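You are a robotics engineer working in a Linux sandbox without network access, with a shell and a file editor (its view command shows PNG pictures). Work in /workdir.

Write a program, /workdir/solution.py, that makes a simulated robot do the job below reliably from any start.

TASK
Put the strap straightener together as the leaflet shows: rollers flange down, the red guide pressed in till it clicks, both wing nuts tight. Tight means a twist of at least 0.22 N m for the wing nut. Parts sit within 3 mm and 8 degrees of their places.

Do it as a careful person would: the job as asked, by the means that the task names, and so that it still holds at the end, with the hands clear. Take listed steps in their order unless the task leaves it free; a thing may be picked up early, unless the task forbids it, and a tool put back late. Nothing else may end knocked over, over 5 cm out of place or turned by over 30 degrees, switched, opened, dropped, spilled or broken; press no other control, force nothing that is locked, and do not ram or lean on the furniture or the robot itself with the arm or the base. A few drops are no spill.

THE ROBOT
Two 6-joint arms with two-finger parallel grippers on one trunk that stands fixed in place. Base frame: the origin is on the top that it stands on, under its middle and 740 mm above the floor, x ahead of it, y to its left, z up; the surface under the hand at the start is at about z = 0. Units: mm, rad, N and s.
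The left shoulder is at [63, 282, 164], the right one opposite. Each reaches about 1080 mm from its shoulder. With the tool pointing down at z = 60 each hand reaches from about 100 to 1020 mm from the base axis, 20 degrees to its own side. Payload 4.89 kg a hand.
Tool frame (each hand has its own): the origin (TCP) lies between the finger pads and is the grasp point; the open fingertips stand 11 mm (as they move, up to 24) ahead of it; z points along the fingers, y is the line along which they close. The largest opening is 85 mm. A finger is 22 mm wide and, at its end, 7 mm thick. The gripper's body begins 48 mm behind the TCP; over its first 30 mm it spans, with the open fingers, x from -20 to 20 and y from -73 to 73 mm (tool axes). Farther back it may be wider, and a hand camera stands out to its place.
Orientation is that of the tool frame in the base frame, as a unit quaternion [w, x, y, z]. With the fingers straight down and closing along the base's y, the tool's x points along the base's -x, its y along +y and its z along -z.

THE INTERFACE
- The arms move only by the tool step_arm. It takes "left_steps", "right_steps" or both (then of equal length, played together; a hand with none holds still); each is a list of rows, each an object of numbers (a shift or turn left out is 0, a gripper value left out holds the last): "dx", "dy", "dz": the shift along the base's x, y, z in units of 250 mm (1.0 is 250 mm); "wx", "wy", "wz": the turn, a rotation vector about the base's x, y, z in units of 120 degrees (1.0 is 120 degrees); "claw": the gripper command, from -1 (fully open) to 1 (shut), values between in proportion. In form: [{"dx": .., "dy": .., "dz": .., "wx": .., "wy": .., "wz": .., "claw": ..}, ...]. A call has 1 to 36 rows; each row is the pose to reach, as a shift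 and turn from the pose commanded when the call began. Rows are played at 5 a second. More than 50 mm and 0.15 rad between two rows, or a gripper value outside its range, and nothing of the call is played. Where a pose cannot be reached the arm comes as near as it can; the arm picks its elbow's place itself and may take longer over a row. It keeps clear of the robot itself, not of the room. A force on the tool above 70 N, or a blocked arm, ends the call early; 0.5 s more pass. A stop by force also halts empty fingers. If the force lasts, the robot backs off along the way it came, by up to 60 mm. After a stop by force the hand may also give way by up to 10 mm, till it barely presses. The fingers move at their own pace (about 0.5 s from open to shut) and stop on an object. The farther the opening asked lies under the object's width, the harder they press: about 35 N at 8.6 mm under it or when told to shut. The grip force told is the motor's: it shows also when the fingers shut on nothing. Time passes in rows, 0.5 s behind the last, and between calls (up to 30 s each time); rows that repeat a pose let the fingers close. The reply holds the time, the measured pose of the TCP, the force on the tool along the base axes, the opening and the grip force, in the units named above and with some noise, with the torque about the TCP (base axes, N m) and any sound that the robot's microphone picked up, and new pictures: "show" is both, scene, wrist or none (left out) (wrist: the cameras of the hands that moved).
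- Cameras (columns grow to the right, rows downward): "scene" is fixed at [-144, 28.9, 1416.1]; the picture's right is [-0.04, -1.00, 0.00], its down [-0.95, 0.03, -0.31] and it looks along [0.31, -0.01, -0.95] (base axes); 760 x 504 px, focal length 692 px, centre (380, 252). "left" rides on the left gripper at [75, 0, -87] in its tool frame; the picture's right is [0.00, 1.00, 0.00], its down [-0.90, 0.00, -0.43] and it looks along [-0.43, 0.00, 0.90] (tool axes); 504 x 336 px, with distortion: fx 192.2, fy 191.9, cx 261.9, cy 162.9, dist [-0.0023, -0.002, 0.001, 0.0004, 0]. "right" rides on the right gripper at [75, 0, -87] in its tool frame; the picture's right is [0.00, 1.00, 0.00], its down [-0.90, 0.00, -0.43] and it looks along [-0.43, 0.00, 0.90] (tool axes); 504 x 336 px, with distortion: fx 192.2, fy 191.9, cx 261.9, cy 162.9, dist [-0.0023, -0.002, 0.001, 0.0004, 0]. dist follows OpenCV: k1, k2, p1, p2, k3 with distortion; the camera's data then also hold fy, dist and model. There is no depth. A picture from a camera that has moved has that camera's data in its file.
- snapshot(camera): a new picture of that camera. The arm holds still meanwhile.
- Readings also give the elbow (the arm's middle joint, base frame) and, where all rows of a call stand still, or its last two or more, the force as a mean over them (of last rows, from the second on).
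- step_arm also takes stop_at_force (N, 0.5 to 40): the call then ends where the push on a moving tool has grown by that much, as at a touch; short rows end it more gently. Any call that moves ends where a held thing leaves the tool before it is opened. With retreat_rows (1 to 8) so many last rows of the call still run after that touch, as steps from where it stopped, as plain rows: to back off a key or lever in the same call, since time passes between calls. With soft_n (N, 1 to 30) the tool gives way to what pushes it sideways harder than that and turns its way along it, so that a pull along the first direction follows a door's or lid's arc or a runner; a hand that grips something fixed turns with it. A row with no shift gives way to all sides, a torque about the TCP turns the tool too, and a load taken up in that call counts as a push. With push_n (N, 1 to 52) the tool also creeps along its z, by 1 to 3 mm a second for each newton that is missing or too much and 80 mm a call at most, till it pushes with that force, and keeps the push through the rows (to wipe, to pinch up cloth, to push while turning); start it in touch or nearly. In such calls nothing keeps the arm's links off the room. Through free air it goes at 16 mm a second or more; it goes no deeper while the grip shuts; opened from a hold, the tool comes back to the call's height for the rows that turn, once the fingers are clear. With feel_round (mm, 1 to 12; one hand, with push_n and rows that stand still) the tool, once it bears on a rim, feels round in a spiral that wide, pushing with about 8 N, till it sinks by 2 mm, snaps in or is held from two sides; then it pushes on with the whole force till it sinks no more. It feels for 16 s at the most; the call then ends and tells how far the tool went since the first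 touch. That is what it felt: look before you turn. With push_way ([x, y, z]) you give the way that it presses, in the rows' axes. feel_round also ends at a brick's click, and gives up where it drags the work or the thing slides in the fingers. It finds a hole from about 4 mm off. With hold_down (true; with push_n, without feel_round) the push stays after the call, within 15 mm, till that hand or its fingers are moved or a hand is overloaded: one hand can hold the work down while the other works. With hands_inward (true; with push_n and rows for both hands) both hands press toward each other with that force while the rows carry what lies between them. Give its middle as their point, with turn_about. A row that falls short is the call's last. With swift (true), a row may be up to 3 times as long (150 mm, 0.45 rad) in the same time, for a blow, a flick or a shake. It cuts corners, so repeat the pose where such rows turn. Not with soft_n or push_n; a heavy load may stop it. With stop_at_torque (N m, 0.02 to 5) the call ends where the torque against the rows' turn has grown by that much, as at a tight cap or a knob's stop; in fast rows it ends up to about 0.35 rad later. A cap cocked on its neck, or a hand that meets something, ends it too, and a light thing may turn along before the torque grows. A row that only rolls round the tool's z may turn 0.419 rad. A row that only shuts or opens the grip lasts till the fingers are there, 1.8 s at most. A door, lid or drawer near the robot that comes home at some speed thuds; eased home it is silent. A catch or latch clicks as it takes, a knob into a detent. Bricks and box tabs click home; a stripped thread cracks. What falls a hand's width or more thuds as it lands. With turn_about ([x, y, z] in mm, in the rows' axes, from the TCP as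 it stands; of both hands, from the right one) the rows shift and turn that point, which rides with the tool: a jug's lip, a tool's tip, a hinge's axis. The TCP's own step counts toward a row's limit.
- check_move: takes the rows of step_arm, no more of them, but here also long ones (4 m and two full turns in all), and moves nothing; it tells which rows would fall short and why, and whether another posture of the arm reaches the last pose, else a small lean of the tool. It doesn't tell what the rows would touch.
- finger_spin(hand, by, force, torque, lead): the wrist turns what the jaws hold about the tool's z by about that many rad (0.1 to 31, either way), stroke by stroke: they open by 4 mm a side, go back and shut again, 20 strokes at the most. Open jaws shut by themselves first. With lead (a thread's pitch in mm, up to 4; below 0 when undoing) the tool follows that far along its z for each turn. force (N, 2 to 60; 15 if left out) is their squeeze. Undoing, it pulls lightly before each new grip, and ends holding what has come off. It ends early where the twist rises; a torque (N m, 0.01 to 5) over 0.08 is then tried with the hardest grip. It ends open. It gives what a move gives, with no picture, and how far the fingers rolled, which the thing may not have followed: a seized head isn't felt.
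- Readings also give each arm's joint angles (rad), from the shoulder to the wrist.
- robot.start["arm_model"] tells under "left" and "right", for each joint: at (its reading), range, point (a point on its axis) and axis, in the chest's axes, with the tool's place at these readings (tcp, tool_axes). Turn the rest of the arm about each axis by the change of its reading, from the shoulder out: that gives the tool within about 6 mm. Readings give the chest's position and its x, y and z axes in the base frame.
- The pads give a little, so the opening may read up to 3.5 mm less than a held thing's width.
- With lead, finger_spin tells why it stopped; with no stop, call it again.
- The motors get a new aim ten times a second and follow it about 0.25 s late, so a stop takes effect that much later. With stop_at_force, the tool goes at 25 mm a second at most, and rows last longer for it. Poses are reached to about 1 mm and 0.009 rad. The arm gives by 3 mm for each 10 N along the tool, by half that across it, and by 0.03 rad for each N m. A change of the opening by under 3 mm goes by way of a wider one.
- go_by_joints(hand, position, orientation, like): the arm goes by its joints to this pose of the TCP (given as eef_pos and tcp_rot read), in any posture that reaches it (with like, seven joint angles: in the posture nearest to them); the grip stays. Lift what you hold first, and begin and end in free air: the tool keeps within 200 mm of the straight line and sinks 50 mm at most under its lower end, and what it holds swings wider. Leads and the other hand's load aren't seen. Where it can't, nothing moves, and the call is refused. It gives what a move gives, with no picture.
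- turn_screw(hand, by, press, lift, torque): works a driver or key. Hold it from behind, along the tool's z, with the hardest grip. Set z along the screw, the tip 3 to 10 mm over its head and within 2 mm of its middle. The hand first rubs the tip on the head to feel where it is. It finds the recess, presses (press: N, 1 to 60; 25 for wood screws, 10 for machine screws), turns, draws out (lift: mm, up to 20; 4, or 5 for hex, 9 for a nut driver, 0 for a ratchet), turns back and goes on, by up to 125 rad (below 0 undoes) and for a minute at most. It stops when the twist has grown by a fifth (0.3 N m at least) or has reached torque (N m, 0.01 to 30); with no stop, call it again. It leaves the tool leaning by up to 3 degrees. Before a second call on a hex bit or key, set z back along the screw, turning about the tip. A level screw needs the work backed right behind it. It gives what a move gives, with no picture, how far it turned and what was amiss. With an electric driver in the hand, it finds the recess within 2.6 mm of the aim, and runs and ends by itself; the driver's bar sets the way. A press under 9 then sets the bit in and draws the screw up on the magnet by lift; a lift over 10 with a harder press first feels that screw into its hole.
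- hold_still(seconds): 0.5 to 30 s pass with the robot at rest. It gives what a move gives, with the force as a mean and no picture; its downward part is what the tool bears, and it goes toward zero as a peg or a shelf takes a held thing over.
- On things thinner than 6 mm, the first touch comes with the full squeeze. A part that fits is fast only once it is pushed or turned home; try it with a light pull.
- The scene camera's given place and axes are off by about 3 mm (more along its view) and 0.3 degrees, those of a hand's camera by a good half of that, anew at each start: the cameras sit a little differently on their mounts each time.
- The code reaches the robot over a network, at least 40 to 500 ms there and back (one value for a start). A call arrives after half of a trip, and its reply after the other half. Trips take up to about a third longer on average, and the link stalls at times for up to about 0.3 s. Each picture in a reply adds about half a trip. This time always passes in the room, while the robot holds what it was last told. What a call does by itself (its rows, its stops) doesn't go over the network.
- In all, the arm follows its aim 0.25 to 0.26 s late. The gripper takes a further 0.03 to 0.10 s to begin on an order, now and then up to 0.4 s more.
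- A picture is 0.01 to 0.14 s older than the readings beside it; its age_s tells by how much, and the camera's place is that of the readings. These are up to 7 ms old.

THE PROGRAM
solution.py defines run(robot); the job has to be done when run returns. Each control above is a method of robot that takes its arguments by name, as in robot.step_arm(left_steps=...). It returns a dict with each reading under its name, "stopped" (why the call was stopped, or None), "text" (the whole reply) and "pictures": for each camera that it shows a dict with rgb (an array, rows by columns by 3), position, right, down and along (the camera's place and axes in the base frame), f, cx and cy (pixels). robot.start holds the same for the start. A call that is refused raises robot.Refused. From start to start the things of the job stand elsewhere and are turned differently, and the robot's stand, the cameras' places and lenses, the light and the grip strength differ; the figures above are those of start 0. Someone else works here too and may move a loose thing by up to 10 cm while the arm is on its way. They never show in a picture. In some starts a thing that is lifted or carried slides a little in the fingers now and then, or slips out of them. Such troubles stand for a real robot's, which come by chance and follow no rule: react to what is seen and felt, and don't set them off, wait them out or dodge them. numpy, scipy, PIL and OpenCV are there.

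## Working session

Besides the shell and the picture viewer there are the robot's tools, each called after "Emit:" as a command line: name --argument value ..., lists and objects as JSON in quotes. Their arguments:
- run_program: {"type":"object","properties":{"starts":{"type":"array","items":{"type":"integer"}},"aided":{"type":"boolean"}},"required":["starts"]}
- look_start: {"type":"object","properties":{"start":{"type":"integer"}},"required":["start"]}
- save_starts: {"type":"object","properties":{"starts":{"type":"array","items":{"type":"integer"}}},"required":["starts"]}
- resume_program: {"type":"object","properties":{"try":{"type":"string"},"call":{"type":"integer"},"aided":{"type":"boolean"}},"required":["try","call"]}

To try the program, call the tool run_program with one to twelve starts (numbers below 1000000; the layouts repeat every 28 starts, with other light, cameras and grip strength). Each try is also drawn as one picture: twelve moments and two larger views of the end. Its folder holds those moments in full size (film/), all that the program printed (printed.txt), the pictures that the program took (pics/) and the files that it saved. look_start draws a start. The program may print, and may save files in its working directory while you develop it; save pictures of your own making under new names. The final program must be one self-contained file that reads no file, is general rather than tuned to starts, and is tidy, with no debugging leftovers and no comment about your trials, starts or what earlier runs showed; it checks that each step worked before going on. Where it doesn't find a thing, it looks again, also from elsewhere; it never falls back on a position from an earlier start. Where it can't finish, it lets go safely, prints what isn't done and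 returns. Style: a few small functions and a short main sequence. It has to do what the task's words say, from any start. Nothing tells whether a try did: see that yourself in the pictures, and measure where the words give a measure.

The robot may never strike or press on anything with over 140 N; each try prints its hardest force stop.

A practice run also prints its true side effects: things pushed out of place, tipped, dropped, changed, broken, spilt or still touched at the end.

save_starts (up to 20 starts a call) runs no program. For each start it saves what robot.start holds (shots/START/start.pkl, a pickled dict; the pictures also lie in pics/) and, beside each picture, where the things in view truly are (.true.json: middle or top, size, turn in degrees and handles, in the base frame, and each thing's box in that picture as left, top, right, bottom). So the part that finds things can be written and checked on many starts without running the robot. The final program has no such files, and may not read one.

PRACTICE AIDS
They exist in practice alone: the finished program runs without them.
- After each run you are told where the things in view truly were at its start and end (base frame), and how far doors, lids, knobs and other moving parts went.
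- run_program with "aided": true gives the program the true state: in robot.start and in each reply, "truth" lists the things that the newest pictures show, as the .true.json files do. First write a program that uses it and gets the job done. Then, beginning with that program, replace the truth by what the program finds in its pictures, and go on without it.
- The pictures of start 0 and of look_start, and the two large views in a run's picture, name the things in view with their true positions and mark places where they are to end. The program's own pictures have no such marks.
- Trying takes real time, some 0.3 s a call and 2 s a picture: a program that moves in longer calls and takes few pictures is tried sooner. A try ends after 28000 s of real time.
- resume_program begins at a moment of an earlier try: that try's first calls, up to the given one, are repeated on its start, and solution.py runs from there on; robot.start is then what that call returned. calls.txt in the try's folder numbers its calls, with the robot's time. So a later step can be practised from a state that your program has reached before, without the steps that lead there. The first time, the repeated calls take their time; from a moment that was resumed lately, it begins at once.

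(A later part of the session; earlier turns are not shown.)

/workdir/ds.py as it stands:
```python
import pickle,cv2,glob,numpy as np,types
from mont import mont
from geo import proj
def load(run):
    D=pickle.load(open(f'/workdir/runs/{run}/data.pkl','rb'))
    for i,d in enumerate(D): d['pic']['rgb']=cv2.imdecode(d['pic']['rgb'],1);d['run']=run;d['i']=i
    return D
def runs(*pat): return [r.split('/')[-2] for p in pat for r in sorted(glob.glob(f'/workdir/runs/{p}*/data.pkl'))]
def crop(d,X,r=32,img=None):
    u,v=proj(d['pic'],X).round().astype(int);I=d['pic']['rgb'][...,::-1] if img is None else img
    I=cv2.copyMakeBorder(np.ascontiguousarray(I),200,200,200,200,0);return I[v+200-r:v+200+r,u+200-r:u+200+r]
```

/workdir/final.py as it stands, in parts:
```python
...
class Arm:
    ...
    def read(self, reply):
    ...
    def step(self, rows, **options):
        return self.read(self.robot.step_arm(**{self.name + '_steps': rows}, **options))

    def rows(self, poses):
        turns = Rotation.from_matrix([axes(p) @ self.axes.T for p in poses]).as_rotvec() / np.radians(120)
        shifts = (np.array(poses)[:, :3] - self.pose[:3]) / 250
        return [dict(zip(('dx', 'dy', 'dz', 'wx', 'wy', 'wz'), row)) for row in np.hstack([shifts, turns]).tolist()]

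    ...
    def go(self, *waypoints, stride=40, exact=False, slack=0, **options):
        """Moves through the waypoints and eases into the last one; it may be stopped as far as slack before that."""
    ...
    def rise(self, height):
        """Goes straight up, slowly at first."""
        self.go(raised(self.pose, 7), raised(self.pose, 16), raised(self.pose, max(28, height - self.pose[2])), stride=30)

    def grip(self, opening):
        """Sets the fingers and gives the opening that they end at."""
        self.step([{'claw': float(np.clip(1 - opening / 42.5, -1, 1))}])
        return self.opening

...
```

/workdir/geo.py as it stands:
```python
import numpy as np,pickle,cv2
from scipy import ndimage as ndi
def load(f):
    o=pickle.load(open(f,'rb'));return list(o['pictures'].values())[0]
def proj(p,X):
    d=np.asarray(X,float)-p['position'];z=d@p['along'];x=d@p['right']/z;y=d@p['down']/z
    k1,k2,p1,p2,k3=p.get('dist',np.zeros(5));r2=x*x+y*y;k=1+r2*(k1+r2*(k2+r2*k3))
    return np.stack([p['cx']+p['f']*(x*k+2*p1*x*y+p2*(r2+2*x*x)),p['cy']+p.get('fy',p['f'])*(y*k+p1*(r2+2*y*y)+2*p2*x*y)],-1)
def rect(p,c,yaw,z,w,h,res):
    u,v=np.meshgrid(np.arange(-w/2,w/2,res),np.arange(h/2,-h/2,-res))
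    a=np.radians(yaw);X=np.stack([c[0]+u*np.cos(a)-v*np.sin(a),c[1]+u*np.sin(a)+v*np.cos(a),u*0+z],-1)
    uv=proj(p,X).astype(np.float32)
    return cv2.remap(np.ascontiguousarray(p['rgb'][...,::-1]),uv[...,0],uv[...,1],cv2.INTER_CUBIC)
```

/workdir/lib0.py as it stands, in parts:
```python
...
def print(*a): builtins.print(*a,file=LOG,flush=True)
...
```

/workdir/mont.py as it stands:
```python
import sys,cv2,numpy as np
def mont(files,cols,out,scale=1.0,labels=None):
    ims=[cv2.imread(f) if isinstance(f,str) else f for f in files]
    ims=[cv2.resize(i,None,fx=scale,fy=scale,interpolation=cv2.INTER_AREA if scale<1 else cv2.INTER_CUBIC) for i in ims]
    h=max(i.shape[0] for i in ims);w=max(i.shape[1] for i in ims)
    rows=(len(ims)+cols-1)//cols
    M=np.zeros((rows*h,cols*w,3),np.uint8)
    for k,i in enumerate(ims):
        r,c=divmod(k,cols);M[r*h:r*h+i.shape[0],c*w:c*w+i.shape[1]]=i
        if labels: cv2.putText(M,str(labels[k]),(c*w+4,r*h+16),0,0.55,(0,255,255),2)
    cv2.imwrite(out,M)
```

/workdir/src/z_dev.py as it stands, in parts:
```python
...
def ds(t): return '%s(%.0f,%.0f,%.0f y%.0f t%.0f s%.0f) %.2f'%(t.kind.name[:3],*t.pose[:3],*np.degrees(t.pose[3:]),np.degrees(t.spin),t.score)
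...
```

Emit:
run_program --starts '[0,9,13,15]' --aided true

```text
start 0: the program ran to its end; ended at 1966 s after 1266 calls; force stops 0; side effects: none; picture: runs/020_start0/film.png
truly, at the start (base frame, mm): straightener base middle [264.0, -31.0, 30.0], turned -93.0 degrees; axle middle [197.0, 259.0, 28.0], turned -89.0 degrees; roller middle [117.0, 26.0, 11.0], turned -136.0 degrees; roller middle [147.0, -238.0, 11.0], turned -100.0 degrees; axle middle [199.0, 199.0, 28.0], turned -89.0 degrees; roller middle [410.0, 146.0, 11.0], turned 153.0 degrees; roller middle [385.0, -323.0, 11.0], turned -19.0 degrees; roller middle [551.0, 156.0, 11.0], turned 13.0 degrees; brass spacer middle [89.0, -220.0, 11.0], turned 48.0 degrees; brass spacer middle [148.0, -156.0, 11.0], turned -176.0 degrees; cover plate middle [368.0, -47.0, 17.0], turned -88.0 degrees; wing nut middle [230.0, -255.0, 10.0], turned -148.0 degrees; wing nut middle [386.0, -223.0, 10.0], turned 141.0 degrees; strap guide middle [438.0, -66.0, 17.0], turned 20.0 degrees; woven hamper middle [600.0, 400.0, 90.0], turned -85.0 degrees; leaflet middle [581.0, -100.0, 133.0], turned -86.0 degrees
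truly, at the end (base frame, mm): straightener base middle [263.0, -30.0, 30.0], turned -92.0 degrees; roller middle [252.0, 14.0, 29.0], turned 147.0 degrees; roller middle [277.0, -14.0, 29.0], turned -23.0 degrees; roller middle [250.0, -41.0, 29.0], turned 154.0 degrees; roller middle [247.0, -97.0, 29.0], turned 124.0 degrees; cover plate middle [266.0, -42.0, 43.0], turned -92.0 degrees; wing nut middle [285.0, 45.0, 56.0], turned 180.0 degrees; wing nut middle [274.0, 60.0, 54.0], turned -131.0 degrees; strap guide middle [268.0, 82.0, 25.0], turned 90.0 degrees
white roller: the part is not where it was seen
wing nut: the nut does not come tight
wing nut: the nut does not come tight
wing nut: the part is not to be seen
wing nut: the part is not where it was seen
wing nut: the part is not to be seen
wing nut: the part is not to be seen
wing nut: the part is not to be seen
wing nut: the part is not where it was seen
wing nut: the part is not to be seen
wing nut: the part is not where it was seen
Not mounted: wing nut, wing nut

start 9: the program ran to its end; ended at 2439 s after 1334 calls; force stops 1, the hardest at 70 N; side effects: none; picture: runs/020_start9/film.png
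truly, at the start (base frame, mm): straightener base middle [150.0, -27.0, 30.0], turned -83.0 degrees; axle middle [182.0, 264.0, 28.0], turned -88.0 degrees; roller middle [265.0, 320.0, 11.0], turned -93.0 degrees; axle middle [183.0, 234.0, 28.0], turned -88.0 degrees; roller middle [282.0, 10.0, 11.0], turned -141.0 degrees; axle middle [184.0, 204.0, 28.0], turned -88.0 degrees; roller middle [324.0, 140.0, 11.0], turned -44.0 degrees; axle middle [186.0, 174.0, 28.0], turned -88.0 degrees; roller middle [181.0, -243.0, 11.0], turned 59.0 degrees; axle middle [187.0, 144.0, 28.0], turned -88.0 degrees; roller middle [180.0, 364.0, 11.0], turned 115.0 degrees; brass spacer middle [243.0, -237.0, 11.0], turned 102.0 degrees; brass spacer middle [358.0, -198.0, 11.0], turned 35.0 degrees; cover plate middle [377.0, -60.0, 17.0], turned -88.0 degrees; wing nut middle [36.0, -157.0, 10.0], turned -55.0 degrees; strap guide middle [297.0, -259.0, 17.0], turned 85.0 degrees
truly, at the end (base frame, mm): straightener base middle [148.0, -26.0, 30.0], turned -83.0 degrees; roller middle [144.0, -96.0, 29.0], turned -76.0 degrees; roller middle [130.0, 15.0, 29.0], turned -53.0 degrees; roller middle [137.0, -41.0, 29.0], turned 34.0 degrees; cover plate middle [153.0, -39.0, 43.0], turned -83.0 degrees; wing nut middle [157.0, 51.0, 68.0], turned 176.0 degrees; wing nut middle [157.0, 51.0, 56.0], turned 156.0 degrees; strap guide middle [134.0, 84.0, 25.0], turned 98.0 degrees; leaflet middle [610.0, -134.0, 133.0], turned -77.0 degrees; leaflet middle [609.0, -640.0, 133.0], turned -90.0 degrees; brass pin middle [285.0, -415.0, 23.0], turned -90.0 degrees; basket handle middle [260.0, -465.0, 65.0], turned -90.0 degrees; handle holder middle [260.0, -440.0, 12.0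], turned -90.0 degrees; brass pin middle [235.0, -415.0, 23.0], turned -90.0 degrees; plate rest middle [377.0, -60.0, 7.0], turned -88.0 degrees; shopping basket middle [290.0, -640.0, 55.0], turned -90.0 degrees
white roller: the part has gone
guide: the part is not where it was seen
wing nut: the part is not where it was seen
wing nut: the nut does not come tight
wing nut: the part is not to be seen
wing nut: the part is not where it was seen
wing nut: no grasp is in reach
wing nut: no grasp is in reach
wing nut: no grasp is in reach
wing nut: the part is not to be seen
wing nut: the part is not to be seen
wing nut: the part is not to be seen
wing nut: the part is not to be seen
wing nut: stopped in row 22 (right hand): the force on the tool passed its limit at 70 N (the readings are from after the stop); the commanded pose is now the measured one
Not mounted: wing nut

start 13: the program ran to its end; ended at 2079 s after 1137 calls; force stops 0; side effects: none; picture: runs/020_start13/film.png
truly, at the start (base frame, mm): straightener base middle [263.0, -65.0, 30.0], turned -86.0 degrees; axle middle [246.0, 284.0, 28.0], turned -78.0 degrees; roller middle [136.0, 36.0, 11.0], turned 70.0 degrees; axle middle [252.0, 255.0, 28.0], turned -78.0 degrees; roller middle [165.0, -93.0, 11.0], turned 16.0 degrees; axle middle [258.0, 225.0, 28.0], turned -78.0 degrees; roller middle [25.0, 182.0, 11.0], turned -51.0 degrees; axle middle [265.0, 196.0, 28.0], turned -78.0 degrees; roller middle [94.0, -266.0, 11.0], turned -39.0 degrees; axle middle [271.0, 167.0, 28.0], turned -78.0 degrees; roller middle [345.0, 204.0, 11.0], turned 167.0 degrees; brass spacer middle [393.0, -133.0, 11.0], turned -27.0 degrees; brass spacer middle [408.0, -175.0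, 11.0], turned -137.0 degrees; cover plate middle [371.0, 36.0, 17.0], turned -88.0 degrees; wing nut middle [447.0, 52.0, 10.0], turned -42.0 degrees; wing nut middle [292.0, -271.0, 10.0], turned -104.0 degrees
truly, at the end (base frame, mm): straightener base middle [262.0, -65.0, 30.0], turned -85.0 degrees; axle middle [254.0, -134.0, 30.0], turned -68.0 degrees; roller middle [244.0, -22.0, 29.0], turned 85.0 degrees; axle middle [278.0, -104.0, 30.0], turned -47.0 degrees; roller middle [254.0, -134.0, 29.0], turned 16.0 degrees; roller middle [249.0, -78.0, 29.0], turned -159.0 degrees; cover plate middle [265.0, -77.0, 43.0], turned -86.0 degrees; wing nut middle [313.0, 39.0, 8.0], turned -135.0 degrees; wing nut middle [275.0, 12.0, 56.0], turned -115.0 degrees; strap guide middle [253.0, 46.0, 25.0], turned 94.0 degrees; basket handle middle [260.0, -465.0, 65.0], turned -90.0 degrees; brass pin middle [285.0, -415.0, 23.0], turned -90.0 degrees; brass pin middle [235.0, -415.0, 23.0], turned -90.0 degrees; handle holder middle [260.0, -440.0, 12.0], turned -90.0 degrees; shopping basket middle [290.0, -640.0, 55.0], turned -90.0 degrees; leaflet middle [609.0, -640.0, 133.0], turned -90.0 degrees
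white roller: stopped in row 18 (left hand): the held thing left the tool; the commanded pose is now the measured one
wing nut: the nut does not come tight
wing nut: the nut does not come tight
wing nut: stopped in row 4 (left hand): the force on the tool changed by as much as was asked; the commanded pose now lies on the row's line, as far along as the tool got
wing nut: stopped in row 3 (left hand): the force on the tool changed by as much as was asked; the commanded pose now lies on the row's line, as far along as the tool got
wing nut: stopped in row 4 (left hand): the force on the tool changed by as much as was asked; the commanded pose now lies on the row's line, as far along as the tool got
wing nut: the part is not to be seen
wing nut: the part is not to be seen
wing nut: the part is not to be seen
wing nut: the part is not to be seen
wing nut: the part is not to be seen
Not mounted: wing nut, wing nut

start 15: the program ran to its end; ended at 1624 s after 1339 calls; force stops 0; side effects: none; picture: runs/020_start15/film.png
truly, at the start (base frame, mm): straightener base middle [263.0, 585.0, 30.0], turned -88.0 degrees; axle middle [79.0, 771.0, 28.0], turned -73.0 degrees; roller middle [366.0, 811.0, 11.0], turned -105.0 degrees; axle middle [88.0, 742.0, 28.0], turned -73.0 degrees; roller middle [10.0, 299.0, 11.0], turned 12.0 degrees; axle middle [97.0, 714.0, 28.0], turned -73.0 degrees; roller middle [182.0, 850.0, 11.0], turned -76.0 degrees; axle middle [106.0, 685.0, 28.0], turned -73.0 degrees; roller middle [257.0, 405.0, 11.0], turned 78.0 degrees; axle middle [115.0, 656.0, 28.0], turned -73.0 degrees; roller middle [146.0, 932.0, 11.0], turned -78.0 degrees; brass spacer middle [434.0, 338.0, 11.0], turned -85.0 degrees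; brass spacer middle [378.0, 289.0, 11.0], turned -100.0 degrees; cover plate middle [393.0, 493.0, 17.0], turned -87.0 degrees; wing nut middle [180.0, 613.0, 10.0], turned -176.0 degrees; wing nut middle [253.0, 327.0, 10.0], turned -55.0 degrees
truly, at the end (base frame, mm): straightener base middle [263.0, 585.0, 30.0], turned -88.0 degrees; axle middle [252.0, 516.0, 30.0], turned -106.0 degrees; roller middle [247.0, 627.0, 29.0], turned -96.0 degrees; axle middle [278.0, 545.0, 30.0], turned -162.0 degrees; roller middle [276.0, 601.0, 29.0], turned 97.0 degrees; roller middle [250.0, 571.0, 29.0], turned -91.0 degrees; roller middle [315.0, 794.0, 16.0], turned 118.0 degrees; brass spacer middle [434.0, 338.0, 11.0], turned -85.0 degrees; brass spacer middle [378.0, 289.0, 11.0], turned -100.0 degrees; cover plate middle [393.0, 493.0, 17.0], turned -87.0 degrees; wing nut middle [180.0, 613.0, 10.0], turned -176.0 degrees; wing nut middle [253.0, 327.0, 10.0], turned -55.0 degrees; strap guide middle [270.0, 246.0, 17.0], turned 176.0 degrees; basket handle middle [260.0, 135.0, 65.0], turned -90.0 degrees; brass pin middle [285.0, 185.0, 23.0], turned -90.0 degrees; brass pin middle [235.0, 185.0, 23.0], turned -90.0 degrees
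axle: the part is not where it was seen
axle: the part is not where it was seen
white roller: the part is not where it was seen
orange roller: the part is not where it was seen
orange roller: the part is not where it was seen
orange roller: the part is not where it was seen
orange roller: the part is not to be seen
orange roller: the part is not to be seen
orange roller: the part is not to be seen
orange roller: the part is not to be seen
orange roller: the part is not to be seen
orange roller: the part is not to be seen
orange roller: the part is not to be seen
orange roller: the part is not to be seen
orange roller: the part is not to be seen
Not mounted: orange roller, white roller, spacer, spacer, guide, cover, wing nut, wing nut
```

```bash
cd /workdir && grep -n -m1 'PLAN win' runs/020_start0/log.txt | cut -c1-20; awk '/PLAN win/{f=1} f' runs/020_start0/log.txt | head -48 | cut -c1-420
```

```text
197: 783.2 PLAN win(
 783.2 PLAN win(231,-255,10 y122 t0 s0) 0.74 left seat [231.3, -254.9, 26.7, -57.8, 0.0] [287.0, 43.8, 80.7, -62.8, 0.0] w 38 crowd 4 checks 4
 790.9 PIC 80 pick_up/refind/look [231.4, -256.6, 99.0, -57.5, -0.3]
 790.9 PLAN win(230,-255,10 y-58 t0 s0) 0.70 left seat [230.2, -255.1, 26.7, -57.6, 0.0] [287.0, 43.8, 80.7, -62.8, 0.0] w 38 crowd 4 checks 3
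 793.9 PIC 81 pick_up/look [230.3, -254.7, 53.6, -57.9, 0.1] ('wing nut', [0.0, -0.4, -43.6], 0)
 793.9 FINE win(230,-255,10 y-58 t0 s0) 0.72 [ 0.17  0.02 -0.  ]
 800.4 l pick_up/grip/step {} [230.0, -255.1, 26.0] w 38.0 F [-0.3, -0.3, 0.4]  T [0.01, 0.01, 0.0]
 805.1 PIC 82 insert/look [285.4, 42.0, 124.6, -62.3, -0.1] ('wing nut', [-0.2, -0.4, -15.6], 2)
 805.1 TRACK True 0.84 [250.3, -42.6, 0.0, -92.8, 0.0]
 815.1 l insert/press/step {'push_n': 10, 'feel_round': 4} [287.0, 44.0, 79.6] w 37.4 F [0.6, 0.4, 0.5] stopped in row 4 (left hand): it sank and bears again, or is held from two sides;  the left tool went since the first touch: [0.0, 0.1, 0.0] T [-0.02, 0.0, 0.0]
 878.6 l tighten {'by': 25, 'lead': 1.25, 'torque': 0.3} [286.5, 44.4, 76.6] w 55.6 F [-0.4, 0.0, -0.9]  fingers rolled: 17.977 strokes: 7 T [-0.03, -0.03, 0.01]
 938.9 l tighten {'by': 25, 'lead': 1.25, 'torque': 0.3} [285.7, 44.5, 74.1] w 55.6 F [0.5, -0.3, 0.2]  fingers rolled: 15.708 strokes: 6 T [0.02, 0.0, -0.01]
 975.9 l tighten {'by': 25, 'lead': 1.25, 'torque': 0.3} [285.6, 44.7, 70.5] w 15.6 F [2.2, -1.5, 0.4] the grip shut on nothing fingers rolled: 4.067 strokes: 3 stopped: the grip shut on nothing T [0.0, -0.11, 0.0]
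 975.9 TROUBLE tighten the nut does not come tight
 980.1 PIC 83 look_round/scan/looks/look [285.9, 44.0, 199.7, -27.8, -0.4]
 983.5 PIC 84 look_round/scan/looks/look [264.9, 70.2, 200.2, -90.2, -0.2]
 985.9 PIC 85 look_round/scan/looks/look [335.5, -31.4, 200.9, -90.2, -0.0]
 988.2 PIC 86 look_round/scan/looks/look [266.3, -128.2, 200.2, -90.2, 0.0]
 988.2 THINGS win(387,-223,10 y51 t0 s0) 0.75 axl(-41,-109,49 y268 t90 s0) 0.46 spa(285,-424,26 y-90 t90 s0) 0.50 spa(235,-424,26 y-93 t90 s0) 0.49
 988.2 TRACK True 0.66 [249.5, -42.5, 0.0, -92.6, 0.0]
 988.2 PLAN win(387,-223,10 y51 t0 s0) 0.75 left seat [386.9, -223.2, 26.7, 51.0, 0.0] [285.9, 44.0, 80.7, 27.4, 0.0] w 38 crowd 2 checks 8
 998.6 PIC 87 pick_up/refind/look [383.9, -226.7, 95.8, 51.4, 0.2]
 998.6 PLAN win(386,-224,10 y50 t0 s0) 0.64 left seat [385.5, -223.6, 26.7, 50.3, 0.0] [285.9, 44.0, 80.7, 27.4, 0.0] w 38 crowd 2 checks 3
1001.6 PIC 88 pick_up/look [384.9, -223.2, 54.3, 50.4, -0.2] ('wing nut', [1.0, -0.7, -44.3], 0)
1001.6 FINE win(385,-224,10 y51 t0 s0) 0.65 [-0.34 -0.35  0.01]
1008.2 l pick_up/grip/step {} [385.5, -223.8, 26.3] w 37.8 F [0.4, 0.0, 0.5]  T [0.01, 0.01, 0.0]
1013.0 PIC 89 insert/look [283.5, 42.3, 126.5, 27.5, 0.3] ('wing nut', [0.7, 0.4, -18.5], 1)
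1013.0 TRACK True 0.74 [249.6, -42.4, 0.0, -92.5, 0.0]
1021.1 l insert/press/step {'push_n': 10, 'feel_round': 4} [283.9, 44.0, 86.2] w 37.8 F [-2.2, -0.7, 0.2] stopped in row 4 (left hand): it sank and bears again, or is held from two sides;  the left tool went since the first touch: [-1.6, 0.0, -1.9] T [-0.03, 0.0, -0.04]
1042.0 l tighten {'by': 25, 'lead': 1.25, 'torque': 0.3} [286.4, 47.3, 89.4] w 0.0 F [-0.5, 0.3, 0.4] the grip shut on nothing fingers rolled: 3.84 strokes: 2 stopped: the grip shut on nothing T [0.02, 0.01, 0.01]
1055.0 l tighten {'by': 25, 'lead': 1.25, 'torque': 0.3} [286.8, 47.8, 89.7] w 0.0 F [0.0, -0.5, 1.0] the grip shut on nothing fingers rolled: 0.017 strokes: 1 stopped: the grip shut on nothing T [-0.01, -0.04, 0.0]
1057.1 l tighten {'by': 25, 'lead': 1.25, 'torque': 0.3} [286.8, 47.8, 89.7] w 0.0 F [-0.1, -0.4, 0.8] the jaws are shut, and hold nothing fingers rolled: 0.0 strokes: 0 stopped: the jaws are shut, and hold nothing T [0.0, -0.03, 0.01]
1057.1 TROUBLE tighten the nut does not come tight
1060.9 PIC 90 look_round/scan/looks/look [286.8, 46.9, 200.1, -16.3, 1.2]
1064.7 PIC 91 look_round/scan/looks/look [264.1, 70.2, 199.3, -89.8, 0.0]
1067.2 PIC 92 look_round/scan/looks/look [333.1, -27.7, 200.5, -90.2, -0.2]
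1069.5 PIC 93 look_round/scan/looks/look [262.2, -132.8, 197.8, -90.2, -0.2]
1069.5 THINGS axl(-48,-100,49 y-123 t90 s0) 0.36 axl(-41,-109,49 y268 t90 s0) 0.46 spa(285,-424,26 y-90 t90 s0) 0.50 spa(235,-424,26 y-93 t90 s0) 0.49
1069.5 TRACK True 0.71 [249.6, -42.4, 0.0, -92.5, 0.0]
1077.1 PIC 94 pick_up/find/sweep/scan/looks/look [342.7, 387.5, 222.8, -89.7, 0.4]
1079.6 PIC 95 pick_up/find/sweep/scan/looks/look [293.9, 222.5, 219.9, -90.2, -0.1]
1082.3 PIC 96 pick_up/find/sweep/scan/looks/look [287.0, 49.6, 220.8, -90.2, -0.1]
1085.0 PIC 97 pick_up/find/sweep/scan/looks/look [291.3, -122.0, 215.9, -89.9, 0.0]
1087.5 PIC 98 pick_up/find/sweep/scan/looks/look [290.7, -290.8, 220.5, -89.9, 0.0]
1087.5 THINGS axl(-61,-116,49 y-137 t90 s0) 0.57 spa(285,-424,26 y-90 t90 s0) 0.50 spa(235,-424,26 y-93 t90 s0) 0.49
1093.7 PIC 99 pick_up/find/comb/scan/looks/look [118.1, -229.9, 221.5, -72.9, -0.0]
1096.5 PIC 100 pick_up/find/comb/scan/looks/look [123.5, -31.1, 220.1, -65.5, 0.0]
1099.3 PIC 101 pick_up/find/comb/scan/looks/look [119.0, 167.7, 220.3, -44.9, -0.0]
1103.1 PIC 102 pick_up/find/comb/scan/looks/look [299.8, 370.8, 219.1, 21.3, 0.2]
```

```bash
cd /workdir && grep -h -A2 finger_spin runs/019_start1/log.txt | head -5 | cut -c1-400; grep -h "tighten" runs/019_start{1,2,4}/log.txt | cut -c1-420 | head; grep -n "def tighten" -A12 src/c_aid.py runs/019_start1/solution.py 2>/dev/null | cut -c1-200 | head -40
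```

```text
 648.5 l fill/tighten {'hand': 'left', 'by': 3.2, 'lead': 1.25, 'torque': 0.35} [279.6, 41.0, 77.9] w 56.1 F [0.0, -0.8, 0.9]  fingers rolled: 3.194 strokes: 2
 705.5 l fill/tighten {'hand': 'left', 'by': 3.2, 'lead': 1.25, 'torque': 0.35} [298.7, -131.4, 76.2] w 15.8 F [-0.4, -0.3, 0.5] the grip shut on nothing fingers rolled: 2.478 strokes: 3 stopped: the grip shut on nothing
 699.6 r fill/tighten {'hand': 'right', 'by': 3.2, 'lead': 1.25, 'torque': 0.35} [290.3, 54.4, 78.5] w 55.1 F [-0.3, 0.4, 0.1]  fingers rolled: 3.194 strokes: 3
 742.4 r fill/tighten {'hand': 'right', 'by': 3.2, 'lead': 1.25, 'torque': 0.35} [271.1, -122.5, 79.7] w 55.7 F [0.7, -0.1, 0.0]  fingers rolled: 3.194 strokes: 2
runs/019_start1/solution.py:471:def tighten(arm):
runs/019_start1/solution.py-472-    for _ in range(5):
runs/019_start1/solution.py-473-        reply = arm.read(arm.robot.finger_spin(hand=arm.name, by=SPIN, lead=1.25, torque=0.35))
runs/019_start1/solution.py-474-        if SPIN < 10 or 'rose to the torque' in (reply['stopped'] or ''):
runs/019_start1/solution.py-475-            return
runs/019_start1/solution.py-476-    raise Trouble('the nut does not come tight')
runs/019_start1/solution.py-477-
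runs/019_start1/solution.py-478-
runs/019_start1/solution.py-479-def withdraw(arm, opening):
runs/019_start1/solution.py-480-    arm.grip(opening)
runs/019_start1/solution.py-481-    arm.rise(CARRY)
runs/019_start1/solution.py-482-
runs/019_start1/solution.py-483-
```

```bash
cd /workdir && grep -H "fingers rolled" runs/0*/log.txt runs/0*/printed.txt 2>/dev/null | sed 's/runs\///; s/\/log.txt//; s/fill\///; s/{.hand.: .[a-z]*., /{/; s/F \[[^]]*\]//; s/the grip shut on nothing f/f/' | grep -v "by': 3.2" | cut -c1-290 | head -50
```

```text
013_start0:   | fingers rolled: 12.497 | strokes: 6
013_start0:   | fingers rolled: 12.497 | strokes: 6
013_start0:   | fingers rolled: 12.497 | strokes: 6
013_start0:   | fingers rolled: 0.017 | strokes: 2 | stopped: the twist at the wrist rose to the torque asked for
020_start0: 878.6 l tighten {'by': 25, 'lead': 1.25, 'torque': 0.3} [286.5, 44.4, 76.6] w 55.6   fingers rolled: 17.977 strokes: 7 T [-0.03, -0.03, 0.01]
020_start0: 938.9 l tighten {'by': 25, 'lead': 1.25, 'torque': 0.3} [285.7, 44.5, 74.1] w 55.6   fingers rolled: 15.708 strokes: 6 T [0.02, 0.0, -0.01]
020_start0: 975.9 l tighten {'by': 25, 'lead': 1.25, 'torque': 0.3} [285.6, 44.7, 70.5] w 15.6  fingers rolled: 4.067 strokes: 3 stopped: the grip shut on nothing T [0.0, -0.11, 0.0]
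020_start0:1042.0 l tighten {'by': 25, 'lead': 1.25, 'torque': 0.3} [286.4, 47.3, 89.4] w 0.0  fingers rolled: 3.84 strokes: 2 stopped: the grip shut on nothing T [0.02, 0.01, 0.01]
020_start0:1055.0 l tighten {'by': 25, 'lead': 1.25, 'torque': 0.3} [286.8, 47.8, 89.7] w 0.0  fingers rolled: 0.017 strokes: 1 stopped: the grip shut on nothing T [-0.01, -0.04, 0.0]
020_start0:1057.1 l tighten {'by': 25, 'lead': 1.25, 'torque': 0.3} [286.8, 47.8, 89.7] w 0.0  the jaws are shut, and hold nothing fingers rolled: 0.0 strokes: 0 stopped: the jaws are shut, and hold nothing T [0.0, -0.03, 0.01]
020_start13: 876.9 l tighten {'by': 25, 'lead': 1.25, 'torque': 0.3} [275.9, 11.8, 78.8] w 55.6   fingers rolled: 19.024 strokes: 7 T [0.02, -0.02, 0.03]
020_start13: 938.0 l tighten {'by': 25, 'lead': 1.25, 'torque': 0.3} [275.2, 12.3, 76.3] w 55.6   fingers rolled: 15.708 strokes: 6 T [-0.01, -0.01, -0.02]
020_start13: 986.0 l tighten {'by': 25, 'lead': 1.25, 'torque': 0.3} [274.6, 12.1, 73.6] w 15.4  fingers rolled: 4.625 strokes: 5 stopped: the grip shut on nothing T [0.04, -0.13, -0.02]
020_start13:1061.0 l tighten {'by': 25, 'lead': 1.25, 'torque': 0.3} [276.2, 27.5, 90.7] w 0.0  fingers rolled: 3.316 strokes: 2 stopped: the grip shut on nothing T [0.03, 0.06, -0.02]
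020_start13:1063.4 l tighten {'by': 25, 'lead': 1.25, 'torque': 0.3} [276.3, 27.5, 90.7] w 0.0  the jaws are shut, and hold nothing fingers rolled: 0.0 strokes: 0 stopped: the jaws are shut, and hold nothing T [-0.02, -0.01, 0.02]
020_start13:1065.9 l tighten {'by': 25, 'lead': 1.25, 'torque': 0.3} [276.3, 27.5, 90.7] w 0.0  the jaws are shut, and hold nothing fingers rolled: 0.0 strokes: 0 stopped: the jaws are shut, and hold nothing T [0.01, 0.0, -0.02]
020_start9:1003.0 l tighten {'by': 25, 'lead': 1.25, 'torque': 0.3} [158.5, 50.5, 76.5] w 55.7   fingers rolled: 17.802 strokes: 7 T [0.01, -0.02, -0.03]
020_start9:1063.6 l tighten {'by': 25, 'lead': 1.25, 'torque': 0.3} [158.5, 50.5, 74.4] w 55.7   fingers rolled: 15.708 strokes: 6 T [-0.01, 0.0, 0.01]
020_start9:1100.8 l tighten {'by': 25, 'lead': 1.25, 'torque': 0.3} [157.1, 51.4, 71.7] w 15.5  fingers rolled: 4.52 strokes: 3 stopped: the grip shut on nothing T [0.07, -0.06, -0.01]
020_start9:1179.1 l tighten {'by': 25, 'lead': 1.25, 'torque': 0.3} [156.7, 48.6, 85.0] w 55.8  the twist at the wrist rose to the torque asked for fingers rolled: 0.035 strokes: 2 stopped: the twist at the wrist rose to the torque asked for T [-0.03, 0.01, -0.01]
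```

```bash
cd /workdir && grep -H "fingers rolled" runs/0*/log.txt | grep "by': 3.2" | sed 's/runs\///; s/\/log.txt//; s/fill\///; s/{.hand.*}//; s/F \[[^]]*\]//; s/the grip shut on nothing f/f/' | cut -c1-160 | head -40; ls runs/020_start0; tail -3 runs/020_start0/calls.txt | cut -c1-300
```

```text
018_start15: 574.9 l tighten  [279.7, 663.1, 77.3] w 56.0   fingers rolled: 3.194 strokes: 3
018_start15: 623.5 l tighten  [288.1, 489.5, 76.1] w 15.9  fingers rolled: 3.142 strokes: 2 stopped: the grip shut on nothing
019_start10: 546.5 l tighten  [278.6, 48.0, 79.6] w 55.0   fingers rolled: 3.194 strokes: 3
019_start10: 588.3 l tighten  [279.2, -128.1, 79.5] w 55.3   fingers rolled: 3.194 strokes: 3
019_start11: 685.6 l tighten  [199.8, -5.6, 79.4] w 55.8   fingers rolled: 3.194 strokes: 3
019_start11: 738.1 l tighten  [240.0, -175.5, 76.5] w 55.2   fingers rolled: 3.194 strokes: 3
019_start2: 648.5 l tighten  [279.6, 41.0, 77.9] w 56.1   fingers rolled: 3.194 strokes: 2
019_start2: 705.5 l tighten  [298.7, -131.4, 76.2] w 15.8  fingers rolled: 2.478 strokes: 3 stopped: the grip shut on nothing
019_start4: 699.6 r tighten  [290.3, 54.4, 78.5] w 55.1   fingers rolled: 3.194 strokes: 3
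019_start4: 742.4 r tighten  [271.1, -122.5, 79.7] w 55.7   fingers rolled: 3.194 strokes: 2
019_start7: 590.6 r tighten  [289.3, 93.1, 78.4] w 56.7   fingers rolled: 3.194 strokes: 2
019_start7: 638.5 r tighten  [294.3, -84.1, 78.5] w 56.8   fingers rolled: 3.194 strokes: 2
calls.txt
data.pkl
film
film.png
log.txt
pics
printed.txt
solution.py
1264 1963.1 s step_arm
1265 1964.5 s step_arm
1266 1965.9 s step_arm
```

```bash
cd /workdir && for s in 0 9 13; do grep -n -B2 -m1 finger_spin runs/020_start$s/calls.txt | cut -c1-100; done; cat src/t_park.py | head -30 | cut -c1-200; python3 -c "
import pickle,glob
s=pickle.load(open(glob.glob('shots/*/start.pkl')[0],'rb'));print(s['arm_model']['left']['range'])"; grep -h -B3 -A3 "fingers rolled" runs/013_start0/printed.txt runs/013_start0/log.txt 2>/dev/null | cut -c1-330 | head -30
```

```text
477-477 809.7 s step_arm
478-478 815.1 s step_arm
479:479 878.6 s finger_spin
523-523 933.8 s step_arm
524-524 940.3 s step_arm
525:525 1003.0 s finger_spin
471-471 807.3 s step_arm
472-472 813.1 s step_arm
473:473 876.9 s finger_spin
import pickle,glob
LOG=open('log.txt','w')
def log(*a): print(*a,file=LOG,flush=True)
def run(robot):
    L,R=Arm(robot,'left'),Arm(robot,'right')
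    for A in (R,L):
        try: A.park()
        except Trouble as e: log('park',A.name,e)
        o=A.read(robot.hold_still(seconds=.5));log(A.name,A.pose.round(1),o[A.name+'_joint angles'],o['clock'])
    robot.snapshot(camera='scene')
    for A in (L,R):
        A.unpark();log('unparked',A.name,A.pose.round(1))
        s=A.side
        for p,name in (((85,-292),'near other foot'),((-2,-294),'behind'),((169,-333),'front of other'),((150,-215),'base end'),((34,82),'pole'),((83,32),'pole2'),((85,292),'own'),((-2,294),'own behin
            out=[]
            for t in (0,-.35,-.6,.35):
                r=''
                for y in range(8):
                    w=A.route(np.array([p[0],p[1]*s,32,s*y*np.pi/4,t]),TRAVEL) if A is L else None
                    r+='.' if w is None else str(len(w))
                out.append(r)
            if A is L: log(name,p,*out)
        A.park()
[[-2.96706, 2.96706], [-1.65806, 1.95477], [0.0, 0.0], [0.03491, 2.86234], [-1.15192, 4.76475], [-2.96706, 2.96706], [-3.05433, 3.05433]]
   truth [([230.0, -255.0, 10.0], -148.0, 0), ([277.0, -132.0, 63.0], 177.0, 0)]
l spin [ 277.2 -133.2   80. ] err [ 0.2  1.1 -2. ] [-0.2  0.9  4.1] F [-0.5, -0.7, 0.4] w 55.8 None t 315.0
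[0.0, 0.0, 0.0] -0.595
   | fingers rolled: 12.497 | strokes: 6
   truth [([230.0, -255.0, 10.0], -148.0, 0), ([277.0, -132.0, 61.0], -180.0, 0)]
   truth [([264.0, -31.0, 30.0], -93.0, 0)]
l spin [ 277.4 -132.1   78. ] err [-0.1  0.4 -1.3] [0.  0.3 3.6] F [0.6, 0.1, 0.5] w 55.8 None t 366.5
[0.03, -0.02, 0.01] -0.536
   | fingers rolled: 12.497 | strokes: 6
   truth [([230.0, -255.0, 10.0], -148.0, 0), ([277.0, -132.0, 58.0], -176.0, 0)]
   truth [([263.0, -31.0, 30.0], -93.0, 0)]
l spin [ 277.3 -131.7   76.7] err [-0.1 -0.3 -1.7] [0.3 0.3 3.4] F [-0.1, 0.5, -0.2] w 55.8 None t 419.0
[-0.01, 0.0, -0.01] -0.476
   | fingers rolled: 12.497 | strokes: 6
   truth [([230.0, -255.0, 10.0], -148.0, 0), ([277.0, -132.0, 56.0], -172.0, 0)]
   truth [([263.0, -31.0, 30.0], -93.0, 0)]
l spin [ 277.2 -132.    75. ] err [-0.3  0.   0.4] [ -0.3  -0.2 -11.5] F [1.0, -0.4, 0.9] w 56.5 the twist at the wrist rose to the torque asked for t 431.1
[-0.02, -0.01, -0.03] -0.675
   | fingers rolled: 0.017 | strokes: 2 | stopped: the twist at the wrist rose to the torque asked for
   truth [([230.0, -255.0, 10.0], -148.0, 0), ([277.0, -132.0, 56.0], 179.0, 0)]
   truth [([263.0, -31.0, 30.0], -93.0, 0)]
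l go [ 276.9 -132.    75.4] err [0. 0. 0.] [0. 0. 0.] F [0.3, 0.0, 0.3] w 56.5 None t 432.2
```

```bash
cd /workdir && python3 - <<'E'
import ds,cv2,numpy as np
from mont import mont
D=ds.load('020_start0')
ims=[cv2.resize(D[i]['pic']['rgb'][90:250,160:360,::-1],None,fx=3,fy=3,interpolation=cv2.INTER_CUBIC) for i in (81,82,88,89)]
cv2.imwrite('v/a.png',np.vstack([np.hstack(ims[:2]),np.hstack(ims[2:])]))
E
```

```text
(no output)
```

View /workdir/v/a.png

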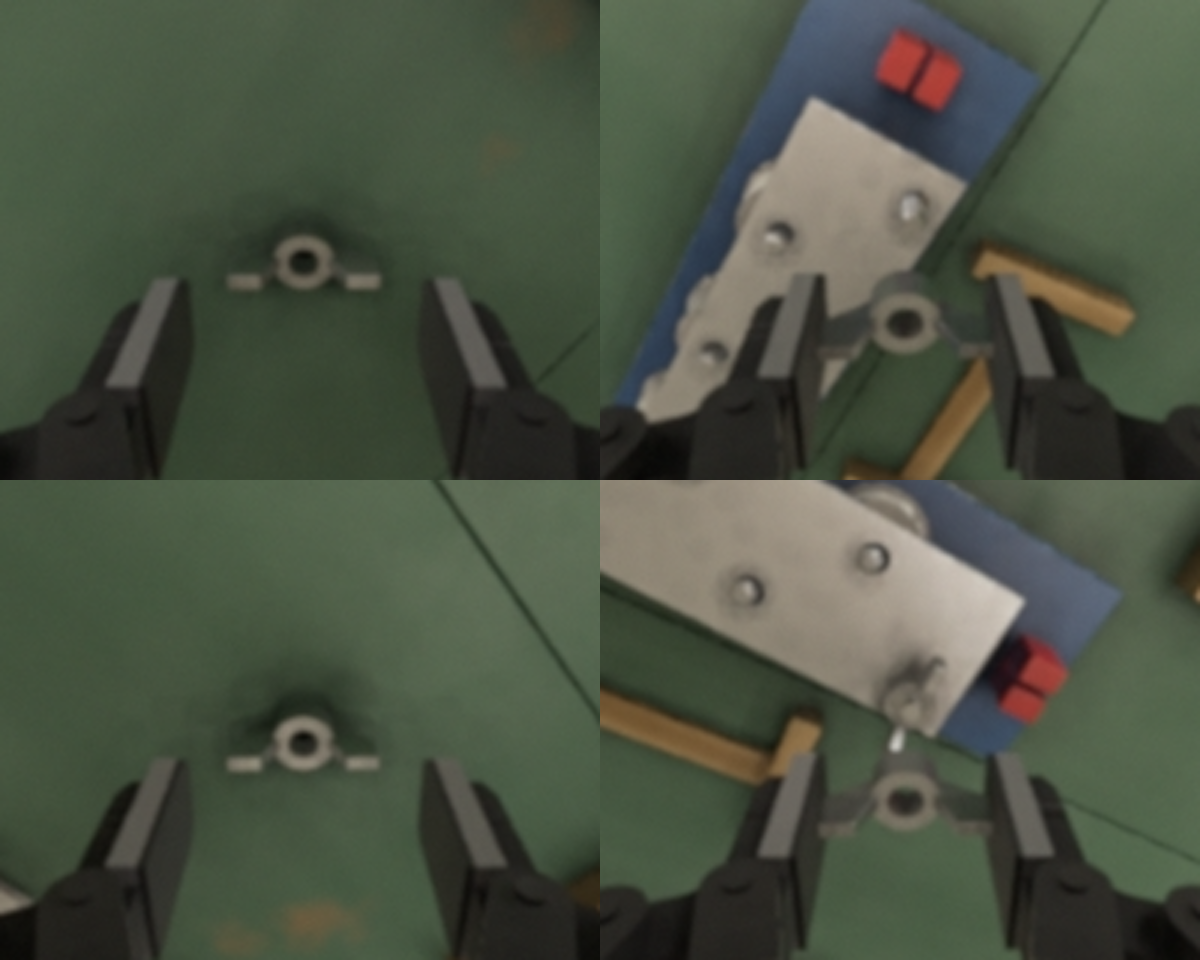

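```bash
cd /workdir && cat > src/t_nut.py <<'E'

LOG=open('log.txt','w')
def log(*a): print(*a,file=LOG,flush=True)
def run(robot):
    robot.start.setdefault('arm_model',{'left':{'point':[[60,420,0]]},'right':{'point':[[60,-420,0]]}})
    A=Arm(robot,'left')
    def say(tag,o,pic=False):
        if pic: tr=robot.snapshot(camera='left').get('truth') or []
        else: tr=[]
        log(tag,'t%.0f'%o['clock'],A.pose[:3].round(1),'yaw %.1f j %.2f'%(np.degrees(A.pose[3]),o['left_joint angles'][6]),'w',A.opening,'g',o['left_gripper_force'],'F',o['left_contact_force'],'T',o['left_torque'],(o['stopped'] or '')[:110],
            [l for l in o['text'].split('\n') if 'heard' in l],[(t['name'][:4],t['centre'],t['yaw'],t['tilt']) for t in tr if t['name'].startswith('straight') or t['name']=='wing nut' and t['centre'][2]>30])
    say('start',robot.start,True)
    axis=A.pose.copy();end=A.bearing-2.3
    for k in range(18):
        n=int((A.pose[3]-end)/.2)+1
        poses=[np.r_[axis[:2],A.pose[2]+(y-A.pose[3])*1.25/2/np.pi,y,0] for y in np.linspace(A.pose[3],end,n+1)[1:]]
        o=A.step(A.rows(poses),stop_at_torque=.1);say('turn%d'%k,o,True)
        if o['stopped']: break
        A.grip(48);p=np.r_[axis[:2],A.pose[2],A.pose[3]+np.pi,0];A.go(p,exact=True);o=A.step([{'claw':1}]);say('  grip',o)
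    for k in range(6):
        o=A.read(robot.hold_still(seconds=.5));say('  still',o,True)
        p=A.pose.copy();o=A.step(A.rows([p-[0,0,0,a,0] for a in (.02,.04,.06,.08,.08,.08)]));say('more',o)
        if abs(o['left_torque'][2])>.5: break
    A.grip(48);A.rise(125);say('end',A.read(robot.hold_still(seconds=.5)),True)
E
./mk t_nut
```

```text
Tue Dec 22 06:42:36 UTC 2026
```

Emit:
resume_program --try "020_start0" --call 478 --aided true

```text
start 0: the program crashed; ended at 854 s after 2 calls; force stops 1, the hardest at 70 N; side effects: mill nut is still touched; picture: runs/021_start0/film.png
truly, at the start (base frame, mm): straightener base middle [264.0, -31.0, 30.0], turned -93.0 degrees; axle middle [197.0, 259.0, 28.0], turned -89.0 degrees; roller middle [117.0, 26.0, 11.0], turned -136.0 degrees; roller middle [147.0, -238.0, 11.0], turned -100.0 degrees; axle middle [199.0, 199.0, 28.0], turned -89.0 degrees; roller middle [410.0, 146.0, 11.0], turned 153.0 degrees; roller middle [385.0, -323.0, 11.0], turned -19.0 degrees; roller middle [551.0, 156.0, 11.0], turned 13.0 degrees; brass spacer middle [89.0, -220.0, 11.0], turned 48.0 degrees; brass spacer middle [148.0, -156.0, 11.0], turned -176.0 degrees; cover plate middle [368.0, -47.0, 17.0], turned -88.0 degrees; wing nut middle [230.0, -255.0, 10.0], turned -148.0 degrees; wing nut middle [386.0, -223.0, 10.0], turned 141.0 degrees; strap guide middle [438.0, -66.0, 17.0], turned 20.0 degrees; woven hamper middle [600.0, 400.0, 90.0], turned -85.0 degrees; leaflet middle [581.0, -100.0, 133.0], turned -86.0 degrees
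truly, at the end (base frame, mm): straightener base middle [252.0, -31.0, 30.0], turned -93.0 degrees; roller middle [246.0, 32.0, 34.0], turned 140.0 degrees; axle middle [263.0, -72.0, 30.0], turned -77.0 degrees; roller middle [147.0, -238.0, 11.0], turned -100.0 degrees; roller middle [238.0, -43.0, 29.0], turned 153.0 degrees; roller middle [317.0, -71.0, 11.0], turned 174.0 degrees; axle middle [241.0, 13.0, 30.0], turned -78.0 degrees; roller middle [551.0, 156.0, 11.0], turned 13.0 degrees; brass spacer middle [247.0, -136.0, 29.0], turned 90.0 degrees; brass spacer middle [150.0, -162.0, 11.0], turned 166.0 degrees; cover plate middle [359.0, -48.0, 17.0], turned -88.0 degrees; wing nut middle [288.0, 43.0, 43.0], turned -153.0 degrees; wing nut middle [386.0, -223.0, 10.0], turned 141.0 degrees; strap guide middle [438.0, -66.0, 17.0], turned 20.0 degrees; plate rest middle [367.0, -47.0, 7.0], turned -88.0 degrees; axle holder middle [199.0, 200.0, 10.0], turned -89.0 degrees
Traceback (most recent call last):
  File "solution.py", line 925, in run
    o=A.step(A.rows(poses),stop_at_torque=.1);say('turn%d'%k,o,True)
  File "solution.py", line 197, in step
    return self.read(self.robot.step_arm(**{self.name + '_steps': rows}, **options))
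                     ~~~~~~~~~~~~~~~~~~~^^^^^^^^^^^^^^^^^^^^^^^^^^^^^^^^^^^^^^^^^^^
Refused: row 1 steps farther than a row can; nothing moved
```

```bash
cd /workdir; cut -c1-330 runs/021*/log.txt
```

```text
start t854 [291.2  40.2  57.8] yaw -64.4 j -0.49 w 38.2 g 34.3 F [0.5, 0.4, 0.3] T [0.01, 0.03, -0.01] stopped in row 4 (left hand): it sank and bears again, or is held from two sides; the commanded pose is now th [] [('stra', [252.0, -31.0, 30.0], -93.0, 0), ('wing', [288.0, 43.0, 43.0], -153.0, 3)]
```

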